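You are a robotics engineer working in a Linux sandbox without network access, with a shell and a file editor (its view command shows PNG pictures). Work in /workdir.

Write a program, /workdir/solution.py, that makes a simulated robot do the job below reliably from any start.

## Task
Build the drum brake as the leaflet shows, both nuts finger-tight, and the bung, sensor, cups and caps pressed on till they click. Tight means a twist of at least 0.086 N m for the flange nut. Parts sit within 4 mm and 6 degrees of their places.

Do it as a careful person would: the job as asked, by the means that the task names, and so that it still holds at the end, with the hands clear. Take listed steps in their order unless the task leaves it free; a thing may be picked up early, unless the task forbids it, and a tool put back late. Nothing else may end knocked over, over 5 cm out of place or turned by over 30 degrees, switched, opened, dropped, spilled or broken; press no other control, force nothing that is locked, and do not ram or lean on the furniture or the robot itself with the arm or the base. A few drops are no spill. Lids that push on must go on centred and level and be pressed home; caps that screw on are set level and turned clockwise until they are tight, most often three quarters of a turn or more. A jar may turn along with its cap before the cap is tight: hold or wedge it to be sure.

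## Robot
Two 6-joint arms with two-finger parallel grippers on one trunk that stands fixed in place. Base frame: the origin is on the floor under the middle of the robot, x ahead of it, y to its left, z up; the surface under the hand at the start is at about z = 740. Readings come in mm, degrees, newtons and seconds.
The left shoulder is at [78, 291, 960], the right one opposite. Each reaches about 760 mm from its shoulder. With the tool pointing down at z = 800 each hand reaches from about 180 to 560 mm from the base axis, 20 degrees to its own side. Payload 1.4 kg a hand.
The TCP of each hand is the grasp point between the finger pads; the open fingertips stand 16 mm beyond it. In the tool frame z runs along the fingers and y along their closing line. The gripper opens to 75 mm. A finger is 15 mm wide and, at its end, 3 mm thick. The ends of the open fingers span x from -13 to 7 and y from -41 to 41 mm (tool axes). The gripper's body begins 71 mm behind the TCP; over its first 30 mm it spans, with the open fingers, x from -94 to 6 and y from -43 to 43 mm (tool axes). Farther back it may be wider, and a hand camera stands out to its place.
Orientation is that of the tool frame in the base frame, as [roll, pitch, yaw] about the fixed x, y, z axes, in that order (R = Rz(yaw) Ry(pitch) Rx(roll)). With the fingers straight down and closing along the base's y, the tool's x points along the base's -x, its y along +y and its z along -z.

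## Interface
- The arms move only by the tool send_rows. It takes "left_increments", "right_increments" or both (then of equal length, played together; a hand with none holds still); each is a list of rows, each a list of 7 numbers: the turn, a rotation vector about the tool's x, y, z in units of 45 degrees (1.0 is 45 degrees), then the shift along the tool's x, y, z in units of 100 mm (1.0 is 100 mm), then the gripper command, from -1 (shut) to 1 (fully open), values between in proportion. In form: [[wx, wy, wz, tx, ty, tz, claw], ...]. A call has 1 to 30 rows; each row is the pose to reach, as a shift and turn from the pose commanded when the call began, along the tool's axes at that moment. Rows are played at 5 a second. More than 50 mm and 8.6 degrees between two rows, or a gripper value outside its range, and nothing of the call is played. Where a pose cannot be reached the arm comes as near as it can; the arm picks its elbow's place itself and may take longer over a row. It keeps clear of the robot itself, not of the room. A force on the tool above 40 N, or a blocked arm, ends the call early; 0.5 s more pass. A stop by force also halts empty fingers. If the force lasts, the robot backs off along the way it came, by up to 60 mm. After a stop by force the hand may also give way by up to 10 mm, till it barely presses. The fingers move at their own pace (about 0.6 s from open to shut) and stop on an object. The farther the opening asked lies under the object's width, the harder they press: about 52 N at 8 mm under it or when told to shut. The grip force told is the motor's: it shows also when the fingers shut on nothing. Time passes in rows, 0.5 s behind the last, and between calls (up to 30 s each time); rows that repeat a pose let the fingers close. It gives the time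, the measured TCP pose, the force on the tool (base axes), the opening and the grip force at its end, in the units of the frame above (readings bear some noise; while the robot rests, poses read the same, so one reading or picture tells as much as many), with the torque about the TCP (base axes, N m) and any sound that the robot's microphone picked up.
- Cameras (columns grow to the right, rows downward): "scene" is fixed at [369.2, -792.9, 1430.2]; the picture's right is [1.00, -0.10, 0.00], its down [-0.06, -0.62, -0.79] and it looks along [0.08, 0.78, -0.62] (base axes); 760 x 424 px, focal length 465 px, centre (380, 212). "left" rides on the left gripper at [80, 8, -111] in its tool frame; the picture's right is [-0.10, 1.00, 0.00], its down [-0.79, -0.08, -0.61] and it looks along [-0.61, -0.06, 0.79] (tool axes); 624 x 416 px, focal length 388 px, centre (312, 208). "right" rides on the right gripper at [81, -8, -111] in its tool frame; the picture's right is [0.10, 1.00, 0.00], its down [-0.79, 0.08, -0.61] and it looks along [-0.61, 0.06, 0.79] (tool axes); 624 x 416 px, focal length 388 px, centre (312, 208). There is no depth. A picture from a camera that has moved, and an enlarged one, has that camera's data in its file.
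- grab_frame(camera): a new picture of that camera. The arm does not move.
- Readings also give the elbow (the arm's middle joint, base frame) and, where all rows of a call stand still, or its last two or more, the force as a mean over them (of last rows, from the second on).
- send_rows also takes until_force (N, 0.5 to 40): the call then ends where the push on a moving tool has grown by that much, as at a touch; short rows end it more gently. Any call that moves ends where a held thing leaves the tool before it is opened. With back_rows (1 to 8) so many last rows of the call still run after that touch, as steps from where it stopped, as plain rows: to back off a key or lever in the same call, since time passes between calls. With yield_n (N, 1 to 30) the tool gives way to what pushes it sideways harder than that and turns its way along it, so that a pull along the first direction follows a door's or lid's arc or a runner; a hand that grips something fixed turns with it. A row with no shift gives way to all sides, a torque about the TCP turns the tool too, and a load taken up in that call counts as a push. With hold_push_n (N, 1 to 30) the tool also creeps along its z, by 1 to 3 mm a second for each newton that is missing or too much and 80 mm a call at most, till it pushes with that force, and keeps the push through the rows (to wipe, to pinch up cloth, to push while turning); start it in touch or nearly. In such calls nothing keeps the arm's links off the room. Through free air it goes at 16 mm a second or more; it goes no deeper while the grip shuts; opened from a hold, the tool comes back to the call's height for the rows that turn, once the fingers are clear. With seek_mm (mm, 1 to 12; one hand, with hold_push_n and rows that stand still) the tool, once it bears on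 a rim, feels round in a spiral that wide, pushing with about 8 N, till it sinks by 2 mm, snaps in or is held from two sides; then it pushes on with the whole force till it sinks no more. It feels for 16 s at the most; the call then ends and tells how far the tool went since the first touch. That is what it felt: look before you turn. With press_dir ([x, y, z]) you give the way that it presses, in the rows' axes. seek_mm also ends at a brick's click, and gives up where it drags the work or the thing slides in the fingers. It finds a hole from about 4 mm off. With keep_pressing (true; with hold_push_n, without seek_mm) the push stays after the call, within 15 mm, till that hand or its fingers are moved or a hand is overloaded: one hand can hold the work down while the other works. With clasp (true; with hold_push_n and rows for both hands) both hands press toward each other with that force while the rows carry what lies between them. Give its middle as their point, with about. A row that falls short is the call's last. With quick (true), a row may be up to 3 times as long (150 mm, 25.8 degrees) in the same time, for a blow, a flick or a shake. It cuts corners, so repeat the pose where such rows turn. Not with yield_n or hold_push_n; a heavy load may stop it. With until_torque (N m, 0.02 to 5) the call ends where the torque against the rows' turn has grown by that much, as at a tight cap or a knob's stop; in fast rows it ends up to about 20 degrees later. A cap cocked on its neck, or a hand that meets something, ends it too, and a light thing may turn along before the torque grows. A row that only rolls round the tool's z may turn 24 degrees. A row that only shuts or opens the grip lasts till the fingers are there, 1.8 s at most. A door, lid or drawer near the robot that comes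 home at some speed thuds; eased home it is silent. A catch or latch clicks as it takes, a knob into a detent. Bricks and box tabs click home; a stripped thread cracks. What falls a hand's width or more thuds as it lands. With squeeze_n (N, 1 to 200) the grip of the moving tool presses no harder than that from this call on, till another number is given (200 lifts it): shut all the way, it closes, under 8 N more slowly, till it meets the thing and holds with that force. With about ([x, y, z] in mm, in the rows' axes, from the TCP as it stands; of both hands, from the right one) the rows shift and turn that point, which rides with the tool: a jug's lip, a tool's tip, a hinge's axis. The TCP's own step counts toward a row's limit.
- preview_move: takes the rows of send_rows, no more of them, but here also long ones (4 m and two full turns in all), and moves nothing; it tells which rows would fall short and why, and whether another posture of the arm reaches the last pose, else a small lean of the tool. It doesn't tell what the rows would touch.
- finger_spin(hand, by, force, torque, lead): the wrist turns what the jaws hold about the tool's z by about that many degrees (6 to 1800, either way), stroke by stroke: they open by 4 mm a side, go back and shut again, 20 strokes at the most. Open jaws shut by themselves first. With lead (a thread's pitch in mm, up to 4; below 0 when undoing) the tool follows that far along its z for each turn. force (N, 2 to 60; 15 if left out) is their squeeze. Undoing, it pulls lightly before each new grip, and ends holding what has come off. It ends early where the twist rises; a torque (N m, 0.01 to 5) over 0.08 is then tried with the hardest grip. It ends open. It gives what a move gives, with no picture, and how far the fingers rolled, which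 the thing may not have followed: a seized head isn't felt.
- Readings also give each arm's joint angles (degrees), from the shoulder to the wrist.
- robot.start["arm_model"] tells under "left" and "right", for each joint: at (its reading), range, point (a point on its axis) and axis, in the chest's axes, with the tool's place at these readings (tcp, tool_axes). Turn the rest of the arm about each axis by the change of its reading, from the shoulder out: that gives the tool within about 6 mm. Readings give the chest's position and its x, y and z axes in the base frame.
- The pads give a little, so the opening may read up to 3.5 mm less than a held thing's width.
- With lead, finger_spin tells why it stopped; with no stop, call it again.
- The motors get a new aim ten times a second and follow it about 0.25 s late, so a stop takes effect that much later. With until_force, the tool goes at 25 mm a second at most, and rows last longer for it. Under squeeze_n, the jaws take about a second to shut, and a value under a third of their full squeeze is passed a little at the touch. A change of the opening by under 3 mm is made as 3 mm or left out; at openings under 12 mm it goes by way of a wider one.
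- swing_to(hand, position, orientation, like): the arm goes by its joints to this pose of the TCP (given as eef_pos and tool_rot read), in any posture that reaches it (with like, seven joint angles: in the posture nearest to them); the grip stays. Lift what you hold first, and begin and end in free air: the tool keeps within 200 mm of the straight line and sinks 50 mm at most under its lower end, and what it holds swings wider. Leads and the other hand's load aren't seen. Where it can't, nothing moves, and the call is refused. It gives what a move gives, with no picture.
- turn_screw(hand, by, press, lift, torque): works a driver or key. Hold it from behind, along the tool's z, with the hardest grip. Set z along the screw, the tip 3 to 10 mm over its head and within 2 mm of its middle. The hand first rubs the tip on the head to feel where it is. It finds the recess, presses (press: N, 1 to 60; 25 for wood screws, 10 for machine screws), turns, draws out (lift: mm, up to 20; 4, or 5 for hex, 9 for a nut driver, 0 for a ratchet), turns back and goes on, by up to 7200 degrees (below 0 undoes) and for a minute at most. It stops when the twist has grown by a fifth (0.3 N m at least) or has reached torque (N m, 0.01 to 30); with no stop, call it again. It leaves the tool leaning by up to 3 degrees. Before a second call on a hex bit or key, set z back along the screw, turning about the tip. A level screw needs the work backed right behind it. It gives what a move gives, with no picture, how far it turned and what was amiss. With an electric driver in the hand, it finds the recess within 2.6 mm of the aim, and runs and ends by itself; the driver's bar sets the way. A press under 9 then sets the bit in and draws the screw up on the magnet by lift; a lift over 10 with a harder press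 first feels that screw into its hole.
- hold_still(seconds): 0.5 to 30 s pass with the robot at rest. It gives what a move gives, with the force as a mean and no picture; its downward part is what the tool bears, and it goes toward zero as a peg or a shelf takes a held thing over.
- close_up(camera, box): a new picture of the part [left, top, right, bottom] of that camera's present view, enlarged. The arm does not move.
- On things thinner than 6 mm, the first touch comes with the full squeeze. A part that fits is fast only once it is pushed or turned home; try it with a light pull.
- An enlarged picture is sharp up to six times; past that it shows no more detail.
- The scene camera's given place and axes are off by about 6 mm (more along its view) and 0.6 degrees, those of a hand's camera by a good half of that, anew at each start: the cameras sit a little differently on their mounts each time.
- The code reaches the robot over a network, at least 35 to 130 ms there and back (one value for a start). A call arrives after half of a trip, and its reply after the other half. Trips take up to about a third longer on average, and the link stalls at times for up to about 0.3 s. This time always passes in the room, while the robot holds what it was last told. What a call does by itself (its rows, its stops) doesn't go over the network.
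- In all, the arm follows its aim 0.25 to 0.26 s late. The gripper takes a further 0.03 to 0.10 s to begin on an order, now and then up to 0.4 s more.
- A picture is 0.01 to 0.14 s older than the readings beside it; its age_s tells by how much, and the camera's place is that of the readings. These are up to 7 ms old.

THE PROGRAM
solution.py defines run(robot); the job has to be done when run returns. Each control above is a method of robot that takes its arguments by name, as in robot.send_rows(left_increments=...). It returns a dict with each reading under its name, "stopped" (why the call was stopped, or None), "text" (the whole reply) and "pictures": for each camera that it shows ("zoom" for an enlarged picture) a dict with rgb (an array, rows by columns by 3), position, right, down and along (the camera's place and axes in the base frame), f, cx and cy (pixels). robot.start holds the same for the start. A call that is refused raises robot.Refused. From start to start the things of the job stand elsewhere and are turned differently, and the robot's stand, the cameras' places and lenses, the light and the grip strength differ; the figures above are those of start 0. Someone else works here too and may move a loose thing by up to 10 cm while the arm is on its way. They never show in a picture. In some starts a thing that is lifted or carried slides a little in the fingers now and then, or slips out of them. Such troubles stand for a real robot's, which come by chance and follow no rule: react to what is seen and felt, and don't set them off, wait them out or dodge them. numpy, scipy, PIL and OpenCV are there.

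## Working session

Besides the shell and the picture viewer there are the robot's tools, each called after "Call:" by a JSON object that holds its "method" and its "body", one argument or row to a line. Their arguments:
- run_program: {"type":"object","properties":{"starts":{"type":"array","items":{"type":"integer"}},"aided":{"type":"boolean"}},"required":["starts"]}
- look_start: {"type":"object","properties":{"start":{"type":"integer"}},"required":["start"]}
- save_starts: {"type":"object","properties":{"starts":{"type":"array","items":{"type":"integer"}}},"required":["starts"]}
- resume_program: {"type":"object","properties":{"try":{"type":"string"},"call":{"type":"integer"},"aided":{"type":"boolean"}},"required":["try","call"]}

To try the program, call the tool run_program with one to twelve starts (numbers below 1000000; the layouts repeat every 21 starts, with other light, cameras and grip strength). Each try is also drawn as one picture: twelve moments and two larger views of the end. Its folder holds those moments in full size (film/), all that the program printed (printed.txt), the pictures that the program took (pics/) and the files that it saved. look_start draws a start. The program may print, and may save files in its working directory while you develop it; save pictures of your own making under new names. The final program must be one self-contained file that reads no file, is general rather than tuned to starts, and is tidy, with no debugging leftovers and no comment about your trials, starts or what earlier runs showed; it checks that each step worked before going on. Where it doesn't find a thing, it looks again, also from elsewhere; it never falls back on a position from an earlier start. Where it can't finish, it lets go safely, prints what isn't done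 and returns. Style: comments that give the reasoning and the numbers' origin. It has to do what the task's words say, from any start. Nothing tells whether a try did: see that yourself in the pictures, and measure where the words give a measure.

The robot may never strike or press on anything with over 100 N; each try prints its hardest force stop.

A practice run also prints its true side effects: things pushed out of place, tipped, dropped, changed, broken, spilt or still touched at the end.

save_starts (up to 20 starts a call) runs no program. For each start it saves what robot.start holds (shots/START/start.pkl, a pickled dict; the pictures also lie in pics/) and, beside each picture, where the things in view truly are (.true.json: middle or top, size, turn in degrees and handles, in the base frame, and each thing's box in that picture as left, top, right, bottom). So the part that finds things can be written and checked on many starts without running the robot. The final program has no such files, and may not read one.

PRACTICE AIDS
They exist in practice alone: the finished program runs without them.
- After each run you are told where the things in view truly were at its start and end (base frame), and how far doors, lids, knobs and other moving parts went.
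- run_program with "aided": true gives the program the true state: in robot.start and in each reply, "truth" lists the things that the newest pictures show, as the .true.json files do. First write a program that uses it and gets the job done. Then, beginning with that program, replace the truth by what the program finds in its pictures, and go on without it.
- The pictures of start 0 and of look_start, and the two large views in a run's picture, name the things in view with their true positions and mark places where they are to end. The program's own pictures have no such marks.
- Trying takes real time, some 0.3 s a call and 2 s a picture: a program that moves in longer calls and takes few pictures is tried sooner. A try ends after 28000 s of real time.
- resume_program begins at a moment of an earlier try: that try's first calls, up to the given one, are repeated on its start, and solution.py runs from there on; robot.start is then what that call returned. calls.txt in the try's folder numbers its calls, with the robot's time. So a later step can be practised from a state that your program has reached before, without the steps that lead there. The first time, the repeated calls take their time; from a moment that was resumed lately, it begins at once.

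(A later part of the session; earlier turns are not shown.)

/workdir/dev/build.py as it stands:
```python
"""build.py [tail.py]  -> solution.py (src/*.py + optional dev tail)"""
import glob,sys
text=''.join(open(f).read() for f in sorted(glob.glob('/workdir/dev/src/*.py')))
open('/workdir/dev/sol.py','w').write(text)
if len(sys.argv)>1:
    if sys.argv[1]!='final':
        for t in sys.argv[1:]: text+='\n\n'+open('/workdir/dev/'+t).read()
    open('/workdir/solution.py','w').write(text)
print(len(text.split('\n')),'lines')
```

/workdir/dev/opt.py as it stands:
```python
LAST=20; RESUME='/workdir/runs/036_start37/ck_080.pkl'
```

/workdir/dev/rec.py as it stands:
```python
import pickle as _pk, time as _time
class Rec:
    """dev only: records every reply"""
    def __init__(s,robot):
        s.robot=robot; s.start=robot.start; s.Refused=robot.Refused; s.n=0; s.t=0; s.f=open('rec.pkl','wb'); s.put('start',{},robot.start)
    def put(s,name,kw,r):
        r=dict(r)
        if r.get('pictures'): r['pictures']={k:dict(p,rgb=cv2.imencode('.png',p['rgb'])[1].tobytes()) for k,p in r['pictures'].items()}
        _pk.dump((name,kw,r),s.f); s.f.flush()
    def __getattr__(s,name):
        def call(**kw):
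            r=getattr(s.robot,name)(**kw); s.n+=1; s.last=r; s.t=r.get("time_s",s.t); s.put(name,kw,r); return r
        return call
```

```bash
cd /workdir/dev; ls; wc -l src/*; cat mk.sh
```

```text
ba0.py
build.py
c6.py
chk.py
ck.py
cv.py
d1.py
d2.py
d3.py
d4.py
d5.py
d6.py
d7.py
d8.py
d9.py
ds.py
dv.py
e1.py
e2.py
e3.py
e4.py
e5.py
e6.py
ed.py
em.py
em2.py
em3.py
f1.py
f2.py
fitdev.py
fnd.py
fp.py
geo.py
gr.py
j1.py
j2.py
j3.py
j4.py
j5.py
k1.py
k2.py
k3.py
k4.py
k5.py
l1.py
lg.py
m_fix.py
m_shoe.py
m_shoe2.py
m_small.py
m_spr.py
m_tray.py
mk.sh
opt.py
ov.py
p1.py
p2.py
p3.py
p4.py
p5.py
p6.py
p7.py
p8.py
plt.py
pm.py
pq.py
pq2.py
rec.py
replay.py
rj.py
rk.py
rm.py
rp.py
rr.py
s1.py
sol.py
src
src_bak30
src_bak32
src_bak35
src_bak36
st.py
st2.py
st3.py
sv.py
sw.py
t.py
t1.py
t2.py
t3.py
t4.py
t5.py
t6.py
u.py
w1.py
w2.py
w3.py
w4.py
x1.py
x2.py
x3.py
xlib.py
   218 src/10_geo.py
   223 src/20_parts.py
   280 src/30_vision.py
   359 src/40_arm.py
   241 src/50_scene.py
   157 src/55_find.py
   227 src/60_plan.py
   384 src/70_job.py
  2089 total
#!/bin/bash
# mk.sh LAST [RESUME_FILE]
cd /workdir/dev; echo "LAST=$1; RESUME='$2'" > opt.py; python3 build.py rec.py opt.py dv.py $3; python3 -m pyflakes ../solution.py 2>/dev/null | head
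```

```bash
cd /workdir/dev; cat src/10_geo.py src/20_parts.py
```

```text
"""Builds the drum brake of the leaflet with two soft arms and their hand cameras.

The arms' readings are off by millimetres and degrees, while the parts fit their pins within a millimetre. So every
part is known by its shape, and its pose is measured by fitting the shape's edges to the hand cameras' pictures. One
Kalman filter holds the parts' poses together with the arms' errors. Each part is then picked with a grasp that is
planned for both ends of its way, steered over its seat by eye, lowered, pressed or screwed home, and checked.

Lengths are in mm, angles in degrees, forces in N. Poses are 4 x 4 matrices.
"""
from contextlib import suppress
from dataclasses import dataclass, field, replace
from functools import cached_property, lru_cache
from itertools import product

import cv2
import numpy as np
from scipy.linalg import block_diag
from scipy.spatial import ConvexHull, Delaunay, KDTree
from scipy.spatial.transform import Rotation

# ---------------------------------------------------------------- poses

UP = np.array([0.0, 0.0, 1.0])


def turn(x=0.0, y=0.0, z=0.0):
    """The pose that turns by a rotation vector."""
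    pose = np.eye(4)
    pose[:3, :3] = cv2.Rodrigues(np.radians([x, y, z], dtype=float))[0]
    return pose


def shift(x=0.0, y=0.0, z=0.0):
    pose = np.eye(4)
    pose[:3, 3] = x, y, z
    return pose


def inv(pose):
    back = np.eye(4)
    back[:3, :3] = pose[:3, :3].T
    back[:3, 3] = -pose[:3, :3].T @ pose[:3, 3]
    return back


def from_twist(twist):
    """A small motion, given as three shifts and a rotation vector, as a pose."""
    return shift(*twist[:3]) @ turn(*twist[3:])


def from_twists(twists):
    poses = np.tile(np.eye(4), (len(twists), 1, 1))
    poses[:, :3, :3] = Rotation.from_rotvec(twists[:, 3:], degrees=True).as_matrix()
    poses[:, :3, 3] = twists[:, :3]
    return poses


def to_twist(pose):
    return np.r_[pose[:3, 3], Rotation.from_matrix(pose[:3, :3]).as_rotvec(degrees=True)]


def carry(pose):
    """The 6 x 6 matrix that takes a twist from a pose's own frame into the frame that the pose is given in."""
    rot, out = pose[:3, :3], np.zeros((6, 6))
    out[:3, :3] = out[3:, 3:] = rot
    out[:3, 3:] = np.cross(pose[:3, 3], rot, axisb=0, axisc=0) * np.pi / 180
    return out


def apply(pose, points):
    return np.asarray(points, float) @ pose[:3, :3].T + pose[:3, 3]


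def norm(vectors):
    return np.sqrt(np.square(vectors).sum(-1))


def unit(vectors):
    return vectors / (norm(vectors)[..., None] + 1e-12)


def heading(pose):
    return np.degrees(np.arctan2(pose[1, 0], pose[0, 0]))


def lean(pose):
    """The angle between a pose's z axis and that of the frame it is given in."""
    return np.degrees(np.arccos(np.clip(pose[2, 2], -1, 1)))


def spread(*sigmas):
    return np.diag(np.square(np.array(sigmas, float)))


# ---------------------------------------------------------------- shapes

# Median colours in the hand cameras' pictures, scaled to this colour of the table. Bare metal mirrors whatever is
# around it, so it may be of any brightness.
COLOURS = dict(table=(190, 185, 160), dark=(50, 50, 49), post=(24, 24, 22), light=(128, 122, 98), grey=(111, 110, 107),
               web=(130, 132, 128), brown=(75, 64, 47), black=(34, 33, 30), finger=(45, 44, 38), purple=(84, 61, 96),
               yellow=(182, 154, 40), teal=(60, 122, 117), green=(46, 77, 45), red=(124, 47, 39), blue=(45, 69, 113),
               tray=(59, 91, 130), orange=(192, 120, 51), brass=(150, 125, 50), metal=(150, 148, 135))
TOLERANCES = dict(table=0.045, metal=0.11)   # of the hue, where it doesn't go with the colour's strength
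PAINTS = list(COLOURS)
PALETTE = np.array(list(COLOURS.values()), float)


class Shape:
    """Triangles, which hide things, and line pieces, which may show as edges.

    A line has the normals of the two faces beside it if it shows only as an outline, and zeros if it is a crease."""

    def __init__(self, triangles, paints, lines, normals):
        self.triangles, self.paints, self.lines, self.normals = triangles, paints, lines, normals

    def __add__(self, other):
        return Shape(*(np.concatenate([getattr(self, name), getattr(other, name)])
                       for name in ("triangles", "paints", "lines", "normals")))

    def __radd__(self, zero):
        return self

    def at(self, pose):
        return Shape(apply(pose, self.triangles), self.paints, apply(pose, self.lines), self.normals @ pose[:3, :3].T)

    def mirrored(self):
        flip = np.array([1.0, -1.0, 1.0])
        return Shape((self.triangles * flip)[:, ::-1], self.paints, self.lines * flip, self.normals * flip)

    def plain(self):
        """The same solid without edges to look for."""
        return Shape(self.triangles, self.paints, self.lines[:0], self.normals[:0])

    @cached_property
    def corners(self):
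        points = self.triangles.reshape(-1, 3)
        return points[ConvexHull(points).vertices]

    @cached_property
    def cloud(self):
        """Points all over the surface, about 2 mm apart."""
        steps = np.ceil(norm(self.triangles - np.roll(self.triangles, 1, 1)).max(1) / 2).astype(int)
        points = []
        for count in np.unique(steps[steps > 0]):
            shares = np.array([(i, j, count - i - j) for i in range(count + 1) for j in range(count + 1 - i)]) / count
            points.append((shares @ self.triangles[steps == count]).reshape(-1, 3))
        points = np.concatenate(points)
        return points[np.unique(np.round(points / 2) @ (1e6, 1e3, 1), return_index=True)[1]]


def loft(rings, paint, creases=None):
    """The skin over a stack of closed rings of points, anticlockwise seen from above and listed upwards.

    There is one paint, or one for each band between two rings; creases names the rings that show as edges."""
    rings = np.asarray(rings, float)
    ahead = np.roll(rings, -1, 1)
    a, b, c, d = rings[:-1], ahead[:-1], ahead[1:], rings[1:]
    normal = unit(np.cross(c - a, d - b))
    beside = np.stack([normal, np.roll(normal, 1, 1)], 2)
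    beside[(beside[:, :, 0] * beside[:, :, 1]).sum(-1) < np.cos(np.radians(32))] = 0
    around = np.stack([rings, ahead], 2)[slice(None) if creases is None else list(creases)].reshape(-1, 2, 3)
    names = np.broadcast_to([PAINTS.index(name) for name in paint.split()], len(a))
    return Shape(np.stack([np.stack([a, b, c], 2), np.stack([a, c, d], 2)], 2).reshape(-1, 3, 3),
                 np.repeat(names, 2 * rings.shape[1]),
                 np.concatenate([around, np.stack([a, d], 2).reshape(-1, 2, 3)]),
                 np.concatenate([np.zeros_like(around), beside.reshape(-1, 2, 3)]))


def arc(radius, first=0.0, last=345.0, count=24, x=0.0, y=0.0):
    angles = np.radians(np.linspace(first, last, count))
    return np.c_[x + radius * np.cos(angles), y + radius * np.sin(angles)]


def level(outline, z):
    return np.c_[outline, np.full(len(outline), z)]


def lathe(profile, paint, x=0.0, y=0.0, count=24, creases=None):
    """A turned piece. The profile of (radius, height) runs up the outside and down the inside."""
    return loft([level(arc(r, 0, 360 - 360 / count, count, x, y), z) for r, z in profile], paint, creases)


def slab(outline, low, high, paint, holes=(), depths=None):
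    """A flat piece with an anticlockwise outline and round holes (x, y, radius), whose depths may have another paint."""
    outline = np.asarray(outline, float)
    bores = [arc(r, x=x, y=y) for x, y, r in holes]
    walls = loft([level(outline, low), level(outline, high)], paint)
    for hole in holes:
        walls += (lathe([(hole[2], high), (hole[2], low), (0, low)], depths, *hole[:2], creases=(0,)) if depths
                  else lathe([(hole[2], high), (hole[2], low)], paint, *hole[:2]))
    # Points along the long sides keep the triangles of the faces inside the outline.
    sides = [np.linspace(a, b, int(norm(b - a) / 10) + 1, endpoint=False)
             for a, b in zip(outline, np.roll(outline, -1, 0))]
    points = np.concatenate(sides + bores)
    faces = points[Delaunay(points).simplices]
    faces = faces[[cv2.pointPolygonTest(outline.astype(np.float32), tuple(middle), False) > 0
                   and all(norm(middle - (x, y)) > r for x, y, r in holes) for middle in faces.mean(1)]]
    faces = np.concatenate([np.insert(faces, 2, high, 2), np.insert(faces[:, ::-1], 2, low, 2)])
    return walls + Shape(faces, np.full(len(faces), PAINTS.index(paint)), walls.lines[:0], walls.normals[:0])


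def oblong(length, width, corner=0.0, x=0.0, y=0.0):
    """The outline of a rectangle, with round corners if wanted."""
    return np.concatenate([arc(corner, 90 * k, 90 * k + 90, 5 if corner else 1,
                               x + sx * (length / 2 - corner), y + sy * (width / 2 - corner))
                           for k, (sx, sy) in enumerate([(1, 1), (-1, 1), (-1, -1), (1, -1)])])


def band(inner, outer, first, last, low, high, paint):
    """A curved wall between two radii and two angles."""
    section = np.array([(inner, low), (inner, high), (outer, high), (outer, low)], float)
    angles = np.linspace(first, last, 25)
    rings = [apply(turn(z=angle), np.insert(section, 1, 0, 1)) for angle in angles]
    return loft([np.tile(rings[0].mean(0), (4, 1))] + rings + [np.tile(rings[-1].mean(0), (4, 1))], paint, (1, -2))


def pin(x, y, radius, low, high):
    return lathe([(radius, low), (radius, high - 1.1), (radius - 1.1, high), (0, high)], "metal", x, y, 18)


# ---------------------------------------------------------------- the brake's parts
# All sizes were measured in enlarged pictures of the parts, the seats in the leaflet's drawings. The plate's frame
# has its origin in the middle of the plate's floor and its x axis towards the wheel cylinder's socket.

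TABLE = 740.0            # the table's height, as the task gives it
FLOOR = TABLE + 28.0     # the plate's floor, on its pedestal
RAILS = TABLE + 13.0     # the top of the rails that flat parts lie on in the tray
ALONG_Y = turn(x=-90)    # lays a turned piece down


def shade(radius):
    """The darkness at the bottom of a deep hole."""
    return lathe([(radius, 0.8), (0, 0.8)], "dark").plain()


def dish_shape():
    return (lathe([(113, -5.3), (113, 8.2), (110.7, 8.2), (110.7, 0), (0, 0)], "post dark post dark", count=72)
            + lathe([(15.7, 0), (15.7, 4.3), (0, 4.3)], "metal light", count=36))


def plate_shape():
    shape = dish_shape()
    for x, y, outer, inner, top in ((-27, 29, 11, 7.15, 12.2), (-24, -22, 10, 6.2, 6.2)):
        shape += lathe([(outer, 0), (outer, top - 0.5), (outer - 0.5, top), (inner + 1.25, top), (inner, top - 1.25),
                        (inner, 0)], "dark light light light dark", x, y, creases=(1, 4))
    side = pin(-78, 15, 4, 0, 37) + pin(0, 79, 2.5, 0, 41)
    for x, y in ((-77, 34), (-12, 62), (72, 48)):
        side += lathe([(4.8, 0), (4.8, 14), (3.8, 15), (0, 15)], "post post dark", x, y, 18, (0, 2))
    outer, inner = oblong(33, 35, x=72), oblong(26.8, 28.8, x=72)
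    socket = loft([level(outer, 0), level(outer, 6), level(inner, 6), level(inner, 0)], "dark light dark", (1, 2))
    pedestal = slab(oblong(84, 254), -28, -22, "grey") + sum(
        lathe([(7, -22), (7, -16), (0, -16)], "metal", x, y, 6) for x in (-31, 31) for y in (-115, 115))
    return shape + side + side.mirrored() + socket + pedestal.plain()


def tray_shape():
    return slab(oblong(194, 120), 0, 3, "tray") + sum(
        slab(oblong(192, 5, y=y), 3, 13, "tray") for y in (-56.5, -14, 14, 56.5))


def cylinder_shape():
    end = [(0, -38), (4, -38), (5, -37), (5, -33), (9.9, -33), (13.6, -24), (13, -24)]
    body = lathe(end + [(r, -z) for r, z in end[::-1]],
                 "metal metal metal black black black grey black black black metal metal metal",
                 count=32, creases=(1, 4, 5, 8, 9, 12))
    return body.at(shift(z=20.4) @ ALONG_Y) + slab(oblong(26, 28, 1), 0, 10, "grey")


def shoe_shape(third_pin):
    """A shoe as it sits on the plate's left side."""
    inner = [(-68, 25.2), (-62, 34), (-45, 36), (-28, 46), (0, 52), (26, 48), (42, 42), (60, 39.1)]
    return (slab(np.r_[arc(93.5, 25.2, 164.2, 25), inner], 15, 18, "web", [(0, 79, 3.15)])
            + band(93.5, 95.5, 32.2, 147.8, 0, 33, "web") + band(95.5, 100, 35, 145, 1, 32, "brown")
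            + pin(48, 60, 3, 18, 30.5) + pin(-57, 44, 3, 18, 29.5) + pin(*third_pin, 3, 18, 26.5))


def nut_shape():
    hexagon = [level(arc(r / np.cos(np.pi / 6), 0, 300, 6), z) for r, z in ((6.4, 1.6), (6.4, 11.4), (6, 11.8), (3.4, 11.8))]
    return (lathe([(4.3, 0), (8.25, 0), (8.25, 1.6), (6.4, 3)], "metal", creases=(0, 1, 2)) + loft(hexagon, "metal", (1, 2))
            + lathe([(4.8, 11.8), (4.3, 11.8), (4.3, 0)], "metal", creases=(1,)) + shade(4.3))


def pawl_shape():
    outline = np.r_[arc(7.45, -78, 102, 7, 48, 60), [(29.9, 64.6)], arc(6.1, 60, 215, 6, 16, 66), [(11.6, 58), (7.7, 51.2)],
                    arc(4.4, 180, 360, 7, 12.1, 27.2), [(16.4, 48.5), (19.4, 53.7), (24.6, 50.4), (28.3, 49.6)]]
    return slab(outline, 0, 3, "orange", [(48, 60, 3.5), (16, 66, 3.5)]) + pin(28, 57, 3, 3, 15)


def lever_shape():
    outline = np.r_[arc(7.4, -94, 86, 7, 48, -60), [(30, -50), (-28.6, -47)], arc(7.3, 50, 230, 7, -41, -44),
                    [(-36.5, -59.8), (-32.4, -61.6), (29.3, -64.8)]]
    return (slab(outline, 0, 3, "brass", [(48, -60, 3.5), (-32, -54, 3.5)]) + pin(28, -57, 3, 3, 15)
            + slab(oblong(10, 2.4, 0, -41.3, -41), 3, 13.5, "brass"))


def strut_shape():
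    fork = slab([(7, 44.2), (7, 64), (3.9, 64), (3.9, 52.4), (-3.9, 52.4), (-3.9, 64), (-7, 64), (-7, 44.2)], 0, 8, "metal")
    rod = (lathe([(4, -44.2), (4, 44.2)], "metal", creases=())
           + lathe([(4, 24), (9.5, 24), (9.5, 28), (4, 28)], "brass", creases=(1, 2)))
    return rod.at(shift(z=4) @ ALONG_Y) + fork + fork.at(turn(z=180))


def spring_shape(span, coil, paint):
    """A return spring: a close-wound coil between two eyes of round wire."""
    wire = np.insert(arc(1.1, 330, 0, 12, 5.4, 1.1), 1, 0, 1)
    end = (loft([apply(shift(y=span / 2) @ turn(z=angle), wire) for angle in range(0, 361, 20)], paint, ())
           + lathe([(1.1, coil / 2), (1.1, span / 2 - 5.4)], paint, count=12, creases=()).at(shift(z=1.1) @ ALONG_Y))
    body = lathe([(0, -coil / 2), (5.55, -coil / 2), (5.55, coil / 2), (0, coil / 2)], paint, creases=(1, 2))
    return body.at(shift(z=6) @ ALONG_Y) + end + end.mirrored()


@dataclass
class Grip:
    """A way to hold a part, in the part's frame."""
    point: tuple            # midway between the pads
    yaw: float              # 0 closes along y
    width: float
    sink: float             # how far the fingertips reach below the point
    swings: tuple = (0,)    # turns out of the level that the closing line may take, on a round bar
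    cost: float = 0.0       # how much less welcome it is than the best grip


@dataclass(eq=False)
class Kind:
    """One sort of part. Its own frame has its origin on the underside, and the plate's axes when it is seated."""
    name: str
    shape: Shape
    paint: str              # the colour to look for
    symmetry: int = 1       # equal poses in one turn; 0 if it is round
    seats: list = field(default_factory=list)
    travel: float = 0.0     # how far above the seat it first meets its pin or hole
    grips: list = field(default_factory=list)
    clicks: bool = False
    screws: bool = False
    spots: tuple = (None,)  # where that colour may show, if not in the middle
    in_tray: bool = False
    pegs: tuple = ()        # the pins of other parts that it goes onto: their kind, and x and y in the plate's frame
    drop: float = 0.0       # how far above the seat it is let go
    rolls: int = 0          # how far it may roll about its y axis when it falls; 90 if its two faces are alike

    @cached_property
    def middle(self):
        return (self.shape.corners.min(0) + self.shape.corners.max(0)) / 2

    @cached_property
    def size(self):
        return norm(self.shape.corners - self.middle).max()

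    @property
    def fastens(self):
        return self.clicks or self.screws

    def rest(self, height, x=0, y=0):
        """Its pose on a level when it is tipped about its axes by these angles."""
        return shift(z=height - apply(turn(x, y), self.shape.corners)[:, 2].min()) @ turn(x, y)

    def turns(self, step=15):
        """The turns that leave it looking the same."""
        return [turn(z=angle) for angle in np.arange(0, 360, 360 / self.symmetry if self.symmetry else step)]


def in_place(name, shape, paint, origin, **more):
    """A kind whose shape is given in the plate's frame."""
    return Kind(name, shape.at(shift(-origin[0], -origin[1])), paint, 1, [origin], **more)


def rim_grips(side):
    return [Grip((96.75 * np.cos(np.radians(angle)), side * (96.75 * np.sin(np.radians(angle)) - 70), 27),
                 side * (angle - 90), 6.5, 7, cost=abs(angle - 90) / 15) for angle in range(70, 111, 10)]


def pin_grips(x, y):
    return [Grip((x, y, 10), yaw, 6, 5) for yaw in range(0, 180, 15)]


def bar_grips(z, width, sink, places, swings):
    return [Grip((0, y, z), 90, width, sink, swings, abs(y) / 15) for y in places]


DISH = Kind("plate's round outline", dish_shape(), "dark", 0)
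PLATE = Kind("backing plate", plate_shape(), "dark")
TRAY = Kind("tray", tray_shape(), "tray", 2)
SENSOR = Kind("sensor", lathe([(0, 0), (7, 0), (7, 10), (9.5, 10), (9.5, 25), (8.5, 26), (5, 26), (5, 33.5), (4.4, 34.1), (0, 34.1)],
                              "black black purple purple purple purple metal metal metal", creases=(1, 3, 4, 5, 7, 8)),
              "purple", 0, [(-27, 29, 2)], 10, [Grip((0, 0, 21), 0, 19, 6)], clicks=True, rolls=180)
BUNG = Kind("bung", lathe([(0, 0), (6, 0), (6, 5.2), (9, 5.2), (9, 13.4), (7.5, 15.9), (0, 15.9)], "yellow", creases=(3, 4, 5)),
            "yellow", 0, [(-24, -22, 2)], 4.2, [Grip((0, 0, 11), 0, 18, 4)], clicks=True, rolls=180)
BLOCK = Kind("anchor block", slab(oblong(20, 48, 3), 0, 18, "grey", [(0, 15, 4.3), (0, -15, 4.3)], "dark"), "grey", 2,
             [(-78, 0, 0)], 37, [Grip((0, 0, 12), 90, 20, 7), Grip((0, 0, 12), 0, 48, 7, cost=0.5)], rolls=90)
CYLINDER = Kind("wheel cylinder", cylinder_shape(), "grey", 2, [(72, 0, 0)], 6,
                bar_grips(20.4, 26, 4.5, (0,), (-12, 0, 12)), rolls=180)
LEADING = in_place("leading shoe", shoe_shape((16, 66)), "brown", (0, 70, 0), travel=26, grips=rim_grips(1),
                   spots=level(arc(98, 55, 125, 3, y=-70), 26))
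TRAILING = in_place("trailing shoe", shoe_shape((-32, 54)).mirrored(), "brown", (0, -70, 0), travel=26,
                    grips=rim_grips(-1), spots=level(arc(98, -55, -125, 3, y=70), 26))
COVER = Kind("cover plate", slab(oblong(22, 68, 6), 0, 3, "brass", [(0, 15, 4.5), (0, -15, 4.5)]), "brass", 2,
             [(-78, 0, 18)], 19, [Grip((0, 0, 1.5), 90, 22, 4), Grip((0, 0, 1.5), 0, 68, 4, cost=1),
                                  Grip((0, 0, 1.5), 90, 22, 1.5, cost=4)], in_tray=True, drop=3.5)
NUT = Kind("flange nut", nut_shape(), "metal", 6, [(-78, 15, 21), (-78, -15, 21)], 16, [Grip((0, 0, 8.5), 0, 13, 3.5)],
           screws=True, drop=6.5, rolls=180)
# It has 4 mm of play on its pin at y = 79, and settles about 1 mm outwards when it is let go.
GREEN = Kind("hold-down spring", lathe([(8.3, 0.8), (8.3, 13.2), (6.6, 13.2), (6.6, 0.8)], "green") + shade(6.6), "green", 0,
             [(0, 78, 18), (0, -78, 18)], 23, [Grip((0, 0, 8), 0, 16.6, 4)], drop=2, rolls=90)
CUP = Kind("spring cup", lathe([(2.8, 0), (10.6, 0), (10.6, 2.7), (10.6, 9.1), (9.4, 9.1), (9.4, 4), (3.8, 4), (2.8, 3.2), (2.8, 0)],
                               "metal", count=32, creases=range(2, 9)),
           "metal", 0, [(0, 79, 32), (0, -79, 32)], 9, [Grip((0, 0, 5.5), 0, 21.2, 3.7)], clicks=True, rolls=180)
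PAWL = in_place("pawl", pawl_shape(), "orange", (28, 57, 18), travel=12.5, grips=pin_grips(0, 0), in_tray=True,
                pegs=((LEADING, 48, 60), (LEADING, 16, 66)))
LEVER = in_place("handbrake lever", lever_shape(), "brass", (8, -56, 18), travel=12.5, grips=pin_grips(20, -1), in_tray=True,
                 pegs=((TRAILING, 48, -60), (TRAILING, -32, -54)))
STRUT = Kind("strut", strut_shape(), "brass", 1, [(28, 0, 21)], 12, bar_grips(4, 8, 5, (-10, 0), (-24, -12, 0, 12, 24)),
             spots=((0, 26, 6),), in_tray=True, pegs=((PAWL, 28, 57), (LEVER, 28, -57)), rolls=90)
RED = Kind("red spring", spring_shape(120, 62, "red"), "red", 2, [(48, 0, 21)], 9.5,
           bar_grips(6, 11.8, 4, (0,), (-12, 0, 12)) + [Grip((0, 0, 7), 0, 64, 4, cost=2)],
           pegs=((LEADING, 48, 60), (TRAILING, 48, -60)), rolls=180)
BLUE = Kind("blue spring", spring_shape(88, 44, "blue"), "blue", 2, [(-57, 0, 18)], 11.5,
            bar_grips(6, 11.8, 4, (0,), (-12, 0, 12)) + [Grip((0, 0, 7), 0, 46, 4, cost=2)],
            pegs=((LEADING, -57, 44), (TRAILING, -57, -44)), rolls=180)
CAP = Kind("pivot cap", lathe([(0, 7), (3.1, 7), (3.1, 0), (7, 0), (7, 9), (6, 10), (0, 10)], "black black teal teal teal teal",
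                              creases=(2, 3, 4, 5)),
           "teal", 0, [(48, 60, 23.2), (48, -60, 23.2)], 7.3, [Grip((0, 0, 6), 0, 14, 3.5)], clicks=True, pegs=RED.pegs, rolls=180)

# The leaflet's order.
STEPS = [SENSOR, BUNG, BLOCK, CYLINDER, LEADING, TRAILING, COVER, NUT, GREEN, CUP, PAWL, LEVER, STRUT, RED, BLUE, CAP]

# ---------------------------------------------------------------- the hand, in the tool's frame

# Sections through a finger, measured in the hand cameras' pictures: z, x of its front and back, and the distance of its
# outer and inner face from the pad's plane.
FINGER = np.array([(-68, 9.7, -94, 21.5, 2.2), (-52, 9.7, -78, 21.5, 2.2), (-28, 6.8, -46.9, 14.9, 2.4),
                   (-10.5, 6.8, -27.9, 7.5, 0.8), (14.5, 6.7, -6.8, 3.05, 0), (16, 6.8, -4.3, 2.75, 0)])
FINGER_RINGS = np.array([[(front, inner, z), (front, outer, z), (back, outer, z), (back, inner, z)]
                         for z, front, back, outer, inner in FINGER])
FINGER_SHAPE = loft(FINGER_RINGS, "finger", (5,))
BODY_SHAPE = slab(oblong(102, 130, x=-43), -90, -57, "finger").plain()


@lru_cache(maxsize=8)
def hand_shape(width):
    finger = FINGER_SHAPE.at(shift(y=width / 2))
    return finger + finger.mirrored() + BODY_SHAPE
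```

```bash
cd /workdir/dev; cat src/30_vision.py
```

```text
# ---------------------------------------------------------------- seeing a shape in a picture

class Picture:
    """One picture, for things given in its camera's frame. White is the table's colour as this camera shows it."""

    def __init__(self, data, white):
        self.rgb, self.white = np.asarray(data["rgb"]), white
        self.focal, self.centre = data["f"], np.array([data["cx"], data["cy"]]) - 0.5
        self.size = np.array(self.rgb.shape[1::-1])
        self.layers = {}

    def project(self, points):
        return points[..., :2] / np.maximum(points[..., 2:], 1.0) * self.focal + self.centre

    def rays(self, pixels):
        return np.insert((np.asarray(pixels, float) - self.centre) / self.focal, 2, 1.0, -1)

    def holds(self, pixels, margin=0):
        return ((pixels > margin) & (pixels < self.size - 1 - margin)).all(-1)

    def layer(self, key, make):
        if key not in self.layers:
            self.layers[key] = make()
        return self.layers[key]

    def smooth(self, blur):
        return self.layer(("smooth", blur), lambda: cv2.GaussianBlur(self.rgb.astype(np.float32), (0, 0), blur))

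    def slopes(self, blur):
        """The colours' relative change across the blur's width, to the right and downwards."""
        return self.layer(("slopes", blur), lambda: [
            cv2.Sobel(np.log(self.smooth(blur) + 25), -1, *way, scale=blur / 4) for way in ((1, 0), (0, 1))])

    def likeness(self, paint):
        """How much each pixel looks like a paint, from 0 to 1. Shadows change the brightness far more than the hue."""
        def make():
            wanted = np.log(np.add(COLOURS[paint], 8) / np.add(COLOURS["table"], 8))
            miss = self.layer("log", lambda: np.log((self.smooth(0.7) + 8) / (self.white + 8))) - wanted
            bright = miss.mean(2)
            hue = norm(miss - bright[..., None]) / TOLERANCES.get(paint, 0.025 + 0.27 * norm(wanted - wanted.mean()))
            return np.exp(-0.5 * (hue ** 2 + (bright / (2 if paint == "metal" else 0.45)) ** 2)).astype(np.float32)
        return self.layer(paint, make)

    def covered(self, shape):
        """The pixels that a shape covers."""
        mask = np.zeros(self.rgb.shape[:2], np.uint8)
        for triangle in np.clip(self.project(shape.triangles), -9000, 9000).round().astype(np.int32):
            cv2.fillConvexPoly(mask, triangle, 1)
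        return mask


def sample(layer, pixels):
    """A layer's values at rows of pixels."""
    return cv2.remap(layer, pixels.astype(np.float32), None, cv2.INTER_LINEAR, borderMode=cv2.BORDER_REPLICATE)


def first_hit(picture, solid, pixels, ground):
    """Depth and paint of the nearest face behind each pixel; the ground's paint where there is none."""
    tri = solid.triangles
    keep = ((np.cross(tri[:, 1] - tri[:, 0], tri[:, 2] - tri[:, 0]) * tri[:, 0]).sum(1) < -1e-6) & (tri[..., 2].min(1) > 5)
    tri, paints = tri[keep], solid.paints[keep]
    corner = picture.project(tri)
    low, high = corner.min(1), corner.max(1)
    # Pair each triangle with the pixels in its range of columns, then weed the pairs out.
    order = np.argsort(pixels[:, 0])
    first, last = (np.searchsorted(pixels[order, 0], side[:, 0]) for side in (low, high))
    face = np.repeat(np.arange(len(tri)), last - first)
    point = order[np.arange(len(face)) + np.repeat(last - np.cumsum(last - first), last - first)]
    keep = (pixels[point, 1] >= low[face, 1]) & (pixels[point, 1] <= high[face, 1])
    face, point = face[keep], point[keep]
    away = corner[face] - pixels[point, None]
    b, c = np.roll(away, -1, 1), np.roll(away, -2, 1)
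    share = b[..., 0] * c[..., 1] - b[..., 1] * c[..., 0]
    share /= share.sum(1, keepdims=True) - 1e-12
    keep = (share > -1e-6).all(1)
    face, point = face[keep], point[keep]
    found = 1 / (share[keep] / tri[face, :, 2]).sum(1)
    order = np.argsort(-found)
    depth, paint = np.full(len(pixels), 1e6), np.full(len(pixels), PAINTS.index(ground))
    depth[point[order]], paint[point[order]] = found[order], paints[face[order]]
    return depth, paint


class Edges:
    """Points along the edges of a shape that a picture should show, with the colour step expected across each."""

    def __init__(self, picture, shape, pose, others=None, most=500, ground="table"):
        seen = shape.at(pose)
        facing = (seen.normals * seen.lines[:, :1]).sum(-1)
        ends = picture.project(seen.lines)
        length = norm(ends[:, 1] - ends[:, 0])
        length *= (facing[:, 0] * facing[:, 1] <= 0) & (seen.lines[..., 2].min(1) > 20) & picture.holds(ends, -100).any(1)
        total = np.cumsum(length)
        self.gap = max(2.0, total[-1] / most)
        marks = np.arange(self.gap / 2, total[-1], self.gap)
        line = np.searchsorted(total, marks)
        along = seen.lines[line, 1] - seen.lines[line, 0]
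        points = seen.lines[line, 1] - ((total[line] - marks) / length[line])[:, None] * along
        pixels = picture.project(points)
        normals = unit(ends[line, 1] - ends[line, 0])[:, ::-1] * (1, -1)
        depth, paint = (a.reshape(3, -1) for a in first_hit(
            picture, seen if others is None else seen + others,
            np.concatenate([pixels - 1.2 * normals, pixels + 1.2 * normals, pixels]), ground))
        keep = picture.holds(pixels, 3) & (depth[2] > points[:, 2] - 0.4)
        if shape.paints[0] != PAINTS.index("finger"):
            keep &= (paint[:2] != PAINTS.index("finger")).all(0)
        self.picture, self.pixels, self.normals = picture, pixels[keep], normals[keep]
        self.points, self.tangents = apply(inv(pose), points[keep]), unit(along[keep]) @ pose[:3, :3]
        self.paints = paint[:2, keep].T
        # The colours that tell are its own and the ground's.
        own = np.isin(self.paints, shape.paints) & (np.abs(depth[:2] - points[:, 2]) < 4).T[keep]
        self.telling = own | (self.paints == PAINTS.index(ground))
        colours = np.log(PALETTE[self.paints] + 20)
        step = colours[:, 1] - colours[:, 0]
        self.steps = unit(step) * ((norm(step) > 0.6) & (self.paints != PAINTS.index("metal")).all(1))[:, None]

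    def __len__(self):
        return len(self.points)

    def search(self, reach, blur):
        """The best few edge crossings within reach of each point: their offsets (pixels) and strengths (0 to 1)."""
        strides = np.arange(-int(reach / blur) - 2, int(reach / blur) + 3) * blur
        grid = self.pixels[:, None] + strides[:, None] * self.normals[:, None]
        along = self.normals[:, None, ::-1] * (1.5 * blur, -1.5 * blur)
        colour = sum(sample(self.picture.smooth(blur), grid + k * along) for k in (-1, 0, 1)) / 3
        slope = (colour[:, 2:] - colour[:, :-2]) / (colour[:, 1:-1] + 25)
        score = np.where(self.steps.any(1)[:, None], (slope * self.steps[:, None]).sum(-1), norm(slope))
        before, here, after = score[:, :-2], score[:, 1:-1], score[:, 2:]
        offset = strides[2:-2] + blur * np.clip((before - after) / (2 * (before - 2 * here + after) - 1e-9), -0.5, 0.5)
        # Grain gives slopes of about 0.02, the weakest true edges 0.05, most of them 0.2 and more.
        strength = np.where((here > before) & (here >= after) & (here > 0.02), here ** 2 / (here ** 2 + 0.1 ** 2), 0)
        best = np.argsort(-strength, 1)[:, :5]
        self.offset, self.strength = (np.take_along_axis(a, best, 1) for a in (offset, strength))

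    def slope(self, pose):
        """How the points move across their edges, in pixels, with a twist of the pose."""
        points = apply(pose, self.points)
        pull = np.c_[self.normals, -(self.normals * points[:, :2]).sum(1) / points[:, 2]] * self.picture.focal / points[:, 2:]
        pull = pull @ pose[:3, :3]
        return np.c_[pull, np.cross(self.points, pull) * np.pi / 180]

    def match(self, pose, sigma):
        """How far each point lies from its likely crossing at this pose, and how sure that is."""
        moved = ((self.picture.project(apply(pose, self.points)) - self.pixels) * self.normals).sum(1)
        miss = self.offset - moved[:, None]
        weight = self.strength * np.exp(-0.5 * (miss / sigma) ** 2)
        total = weight.sum(1)
        return (weight * miss).sum(1) / (total + 1e-9), total / (total + 0.15)

    def alignment(self):
        """From -1 to 1, how well the picture's slopes run across the edges, however faint they are."""
        right, down = (sample(layer, self.pixels[None])[0] for layer in self.picture.slopes(1.0))
        x, y = self.normals.T[..., None]
        across, along = norm(right * x + down * y) ** 2, norm(right * y - down * x) ** 2
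        return ((across - along) / (across + along + 0.03 ** 2)).mean()

    def agreement(self, picture, poses, blur, count, hidden=None):
        """For each of many poses, how well so many of the points meet the edges and colours that they should."""
        chosen = np.linspace(0, len(self), min(count, len(self)), endpoint=False).astype(int)
        turned = poses[:, :3, :3].transpose(0, 2, 1).astype(np.float32)
        points = self.points[chosen].astype(np.float32) @ turned + poses[:, None, :3, 3].astype(np.float32)
        pixels = picture.project(points)
        ways = unit(picture.project(points + self.tangents[chosen].astype(np.float32) @ turned) - pixels)
        right, down = (sample(layer, pixels) for layer in picture.slopes(blur))
        across, along = right * ways[..., 1:] - down * ways[..., :1], right * ways[..., :1] + down * ways[..., 1:]
        steps = self.steps[chosen]
        score = np.where(steps.any(1), (across * steps).sum(-1), norm(across)) - 0.7 * norm(along)
        score = np.maximum(score / (np.abs(score) + 0.12), -0.2)
        for side, sign in enumerate((-2.0, 2.0)):
            paints, telling = self.paints[chosen, side], self.telling[chosen, side]
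            for paint in set(paints[telling]):
                some = telling & (paints == paint)
                beside = pixels[:, some] + ways[:, some, ::-1] * (sign, -sign)
                score[:, some] += 0.5 * (sample(picture.likeness(PAINTS[paint]), beside) - 0.5)
        seen = picture.holds(pixels, 2)
        if hidden is not None:
            seen &= sample(hidden, pixels) == 0
        return (score * seen).sum(1) / np.maximum(seen.sum(1), 0.8 * len(chosen))


@dataclass
class Fit:
    pose: np.ndarray
    information: np.ndarray   # about a twist of the pose, from this picture alone
    quality: float            # the share of the edges that were found
    length: float             # of the edges in view, in pixels


# Fixed draws from a normal distribution, to try out the poses that an estimate leaves open.
DRAWS = np.random.default_rng(0).standard_normal((1500, 6))


def fit_shape(picture, shape, pose, cov, others=None, ground="table"):
    """Fits a shape's edges to a picture, starting from a pose with a covariance. None if it is out of sight."""
    prior, stiffness = pose, np.linalg.inv(cov)
    edges = Edges(picture, shape, pose, others, ground=ground)
    if len(edges) < 12:
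        return None
    slope = edges.slope(pose)
    doubt = np.sqrt((slope @ cov * slope).sum(1).mean())
    # Where neighbouring edges could be mistaken for each other, first try many poses, in ever finer rounds.
    best, root, scale = np.zeros((1, 6)), np.linalg.cholesky(cov), 1.4
    while doubt * scale > 2:
        tries = best[np.arange(len(DRAWS)) % len(best)] + scale * DRAWS
        blur = float(np.clip(np.round(doubt * scale / 6), 1, 4))
        score = edges.agreement(picture, prior @ from_twists(tries @ root.T), blur, 70) - 0.004 * (tries ** 2).sum(1)
        best, scale = tries[np.argsort(-score)[:6]], scale / 3
        pose = prior @ from_twist(root @ best[0])
    for reach in (5, 3):
        if reach == 3 or pose is not prior:
            edges = Edges(picture, shape, pose, others, ground=ground)
        if len(edges) < 12:
            return None
        edges.search(1.5 * reach, 1.0)
        for sigma in np.geomspace(reach / 2, 0.9, 5):
            (miss, weight), slope = edges.match(pose, sigma), edges.slope(pose)
            # Points that lie closer than 16 pixels share their errors.
            weight = weight * min(edges.gap / 16, 1) / sigma ** 2
            information = slope.T @ (slope * weight[:, None])
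            pose = pose @ from_twist(np.linalg.solve(
                information + stiffness, slope.T @ (weight * miss) - stiffness @ to_twist(inv(prior) @ pose)))
    return Fit(pose, information, edges.match(pose, 1.0)[1].mean(), len(edges) * edges.gap)


@lru_cache(maxsize=None)
def outline_from(kind, way, ground):
    """A kind's edges as they show from a direction in its own frame."""
    along = -unit(np.array(way, float))
    right = unit(np.cross(along, (0.6, 0.8, 0.01)))
    pose = shift(z=400)
    pose[:3, :3] = right, np.cross(along, right), along
    blank = Picture(dict(rgb=np.zeros((416, 624, 0)), f=600.0, cx=312, cy=208), None)
    return Edges(blank, kind.shape, pose, None, 200, ground)


def propose(picture, camera, kind, rest, ground, wanted, hidden, most, spot=None):
    """The likeliest poses of a part that rests like so on some level, with a spot of it over the wanted pixels."""
    spot = apply(rest, (0, 0, kind.shape.corners[:, 2].mean()) if spot is None else spot)
    size = norm((apply(rest, kind.shape.corners) - spot)[:, :2]).max()
    pixel = (camera[2, 3] - spot[2]) / picture.focal
    # The steps shift its edges by no more than the blur's width.
    blur = 3 if kind is DISH else 2 if size > 20 else 1
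    stride = blur + 1
    period = 360 if lean(rest) % 180 > 1 else 360 / kind.symmetry if kind.symmetry else 1
    yaws = np.linspace(0, period, int(np.ceil(np.radians(period) * size / pixel / (2 * stride))), endpoint=False)
    # Only the places where its colour shows best are tried.
    colour = picture.likeness(kind.paint) * (1 - picture.likeness("table")) * (hidden == 0)
    colour = cv2.blur(colour, (int(14 / pixel) | 1,) * 2) * wanted
    if kind.paint == "metal" and ground == "table":   # next to no colour at all, so the open table around it has to tell
        around = cv2.blur(np.maximum(picture.likeness("table"), hidden * 0.6), (int(50 / pixel) | 1,) * 2)
        colour *= around > 0.35
    colour = colour[::stride, ::stride]
    pixels = np.argwhere(colour > 0.03)[np.argsort(-colour[colour > 0.03])][:120000 // len(yaws), ::-1] * stride
    rays = picture.rays(pixels) @ camera[:3, :3].T
    places = camera[:3, 3] + rays * (spot[2] - camera[2, 3]) / rays[:, 2:]
    if not len(places):
        return []
    turned = np.array([turn(z=yaw) @ shift(*-spot[:2]) @ rest for yaw in yaws])
    place, yaw = np.divmod(np.arange(len(places) * len(yaws)), len(yaws))
    # A few points weed out most poses; the rest get more.
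    for count, share in ((10, 0.05), (60, 1.0)):
        poses = turned[yaw]
        poses[:, :2, 3] += places[place, :2]
        ways = np.round(2.5 * unit(((camera[:3, 3] - poses[:, :3, 3])[:, None] @ poses[:, :3, :3])[:, 0])).astype(int)
        keys, score = ways @ (100, 10, 1), np.zeros(len(poses))
        for key in np.unique(keys):
            group = np.flatnonzero(keys == key)
            edges = outline_from(kind, tuple(ways[group[0]]), ground)
            for some in np.array_split(group, len(group) * count // 50000 + 1):
                score[some] = edges.agreement(picture, inv(camera) @ poses[some], blur, count, hidden)
        best = np.argsort(-score)[:int(len(score) * share) + 300]
        place, yaw, poses, score = place[best], yaw[best], poses[best], score[best]
    found = []
    while len(score) and len(found) < most and score[0] > 0.15:
        found.append(poses[0].copy())
        apart = norm(places[place, :2] - places[place[0], :2]) > min(size, 15)
        place, poses, score = place[apart], poses[apart], score[apart]
    return found
```

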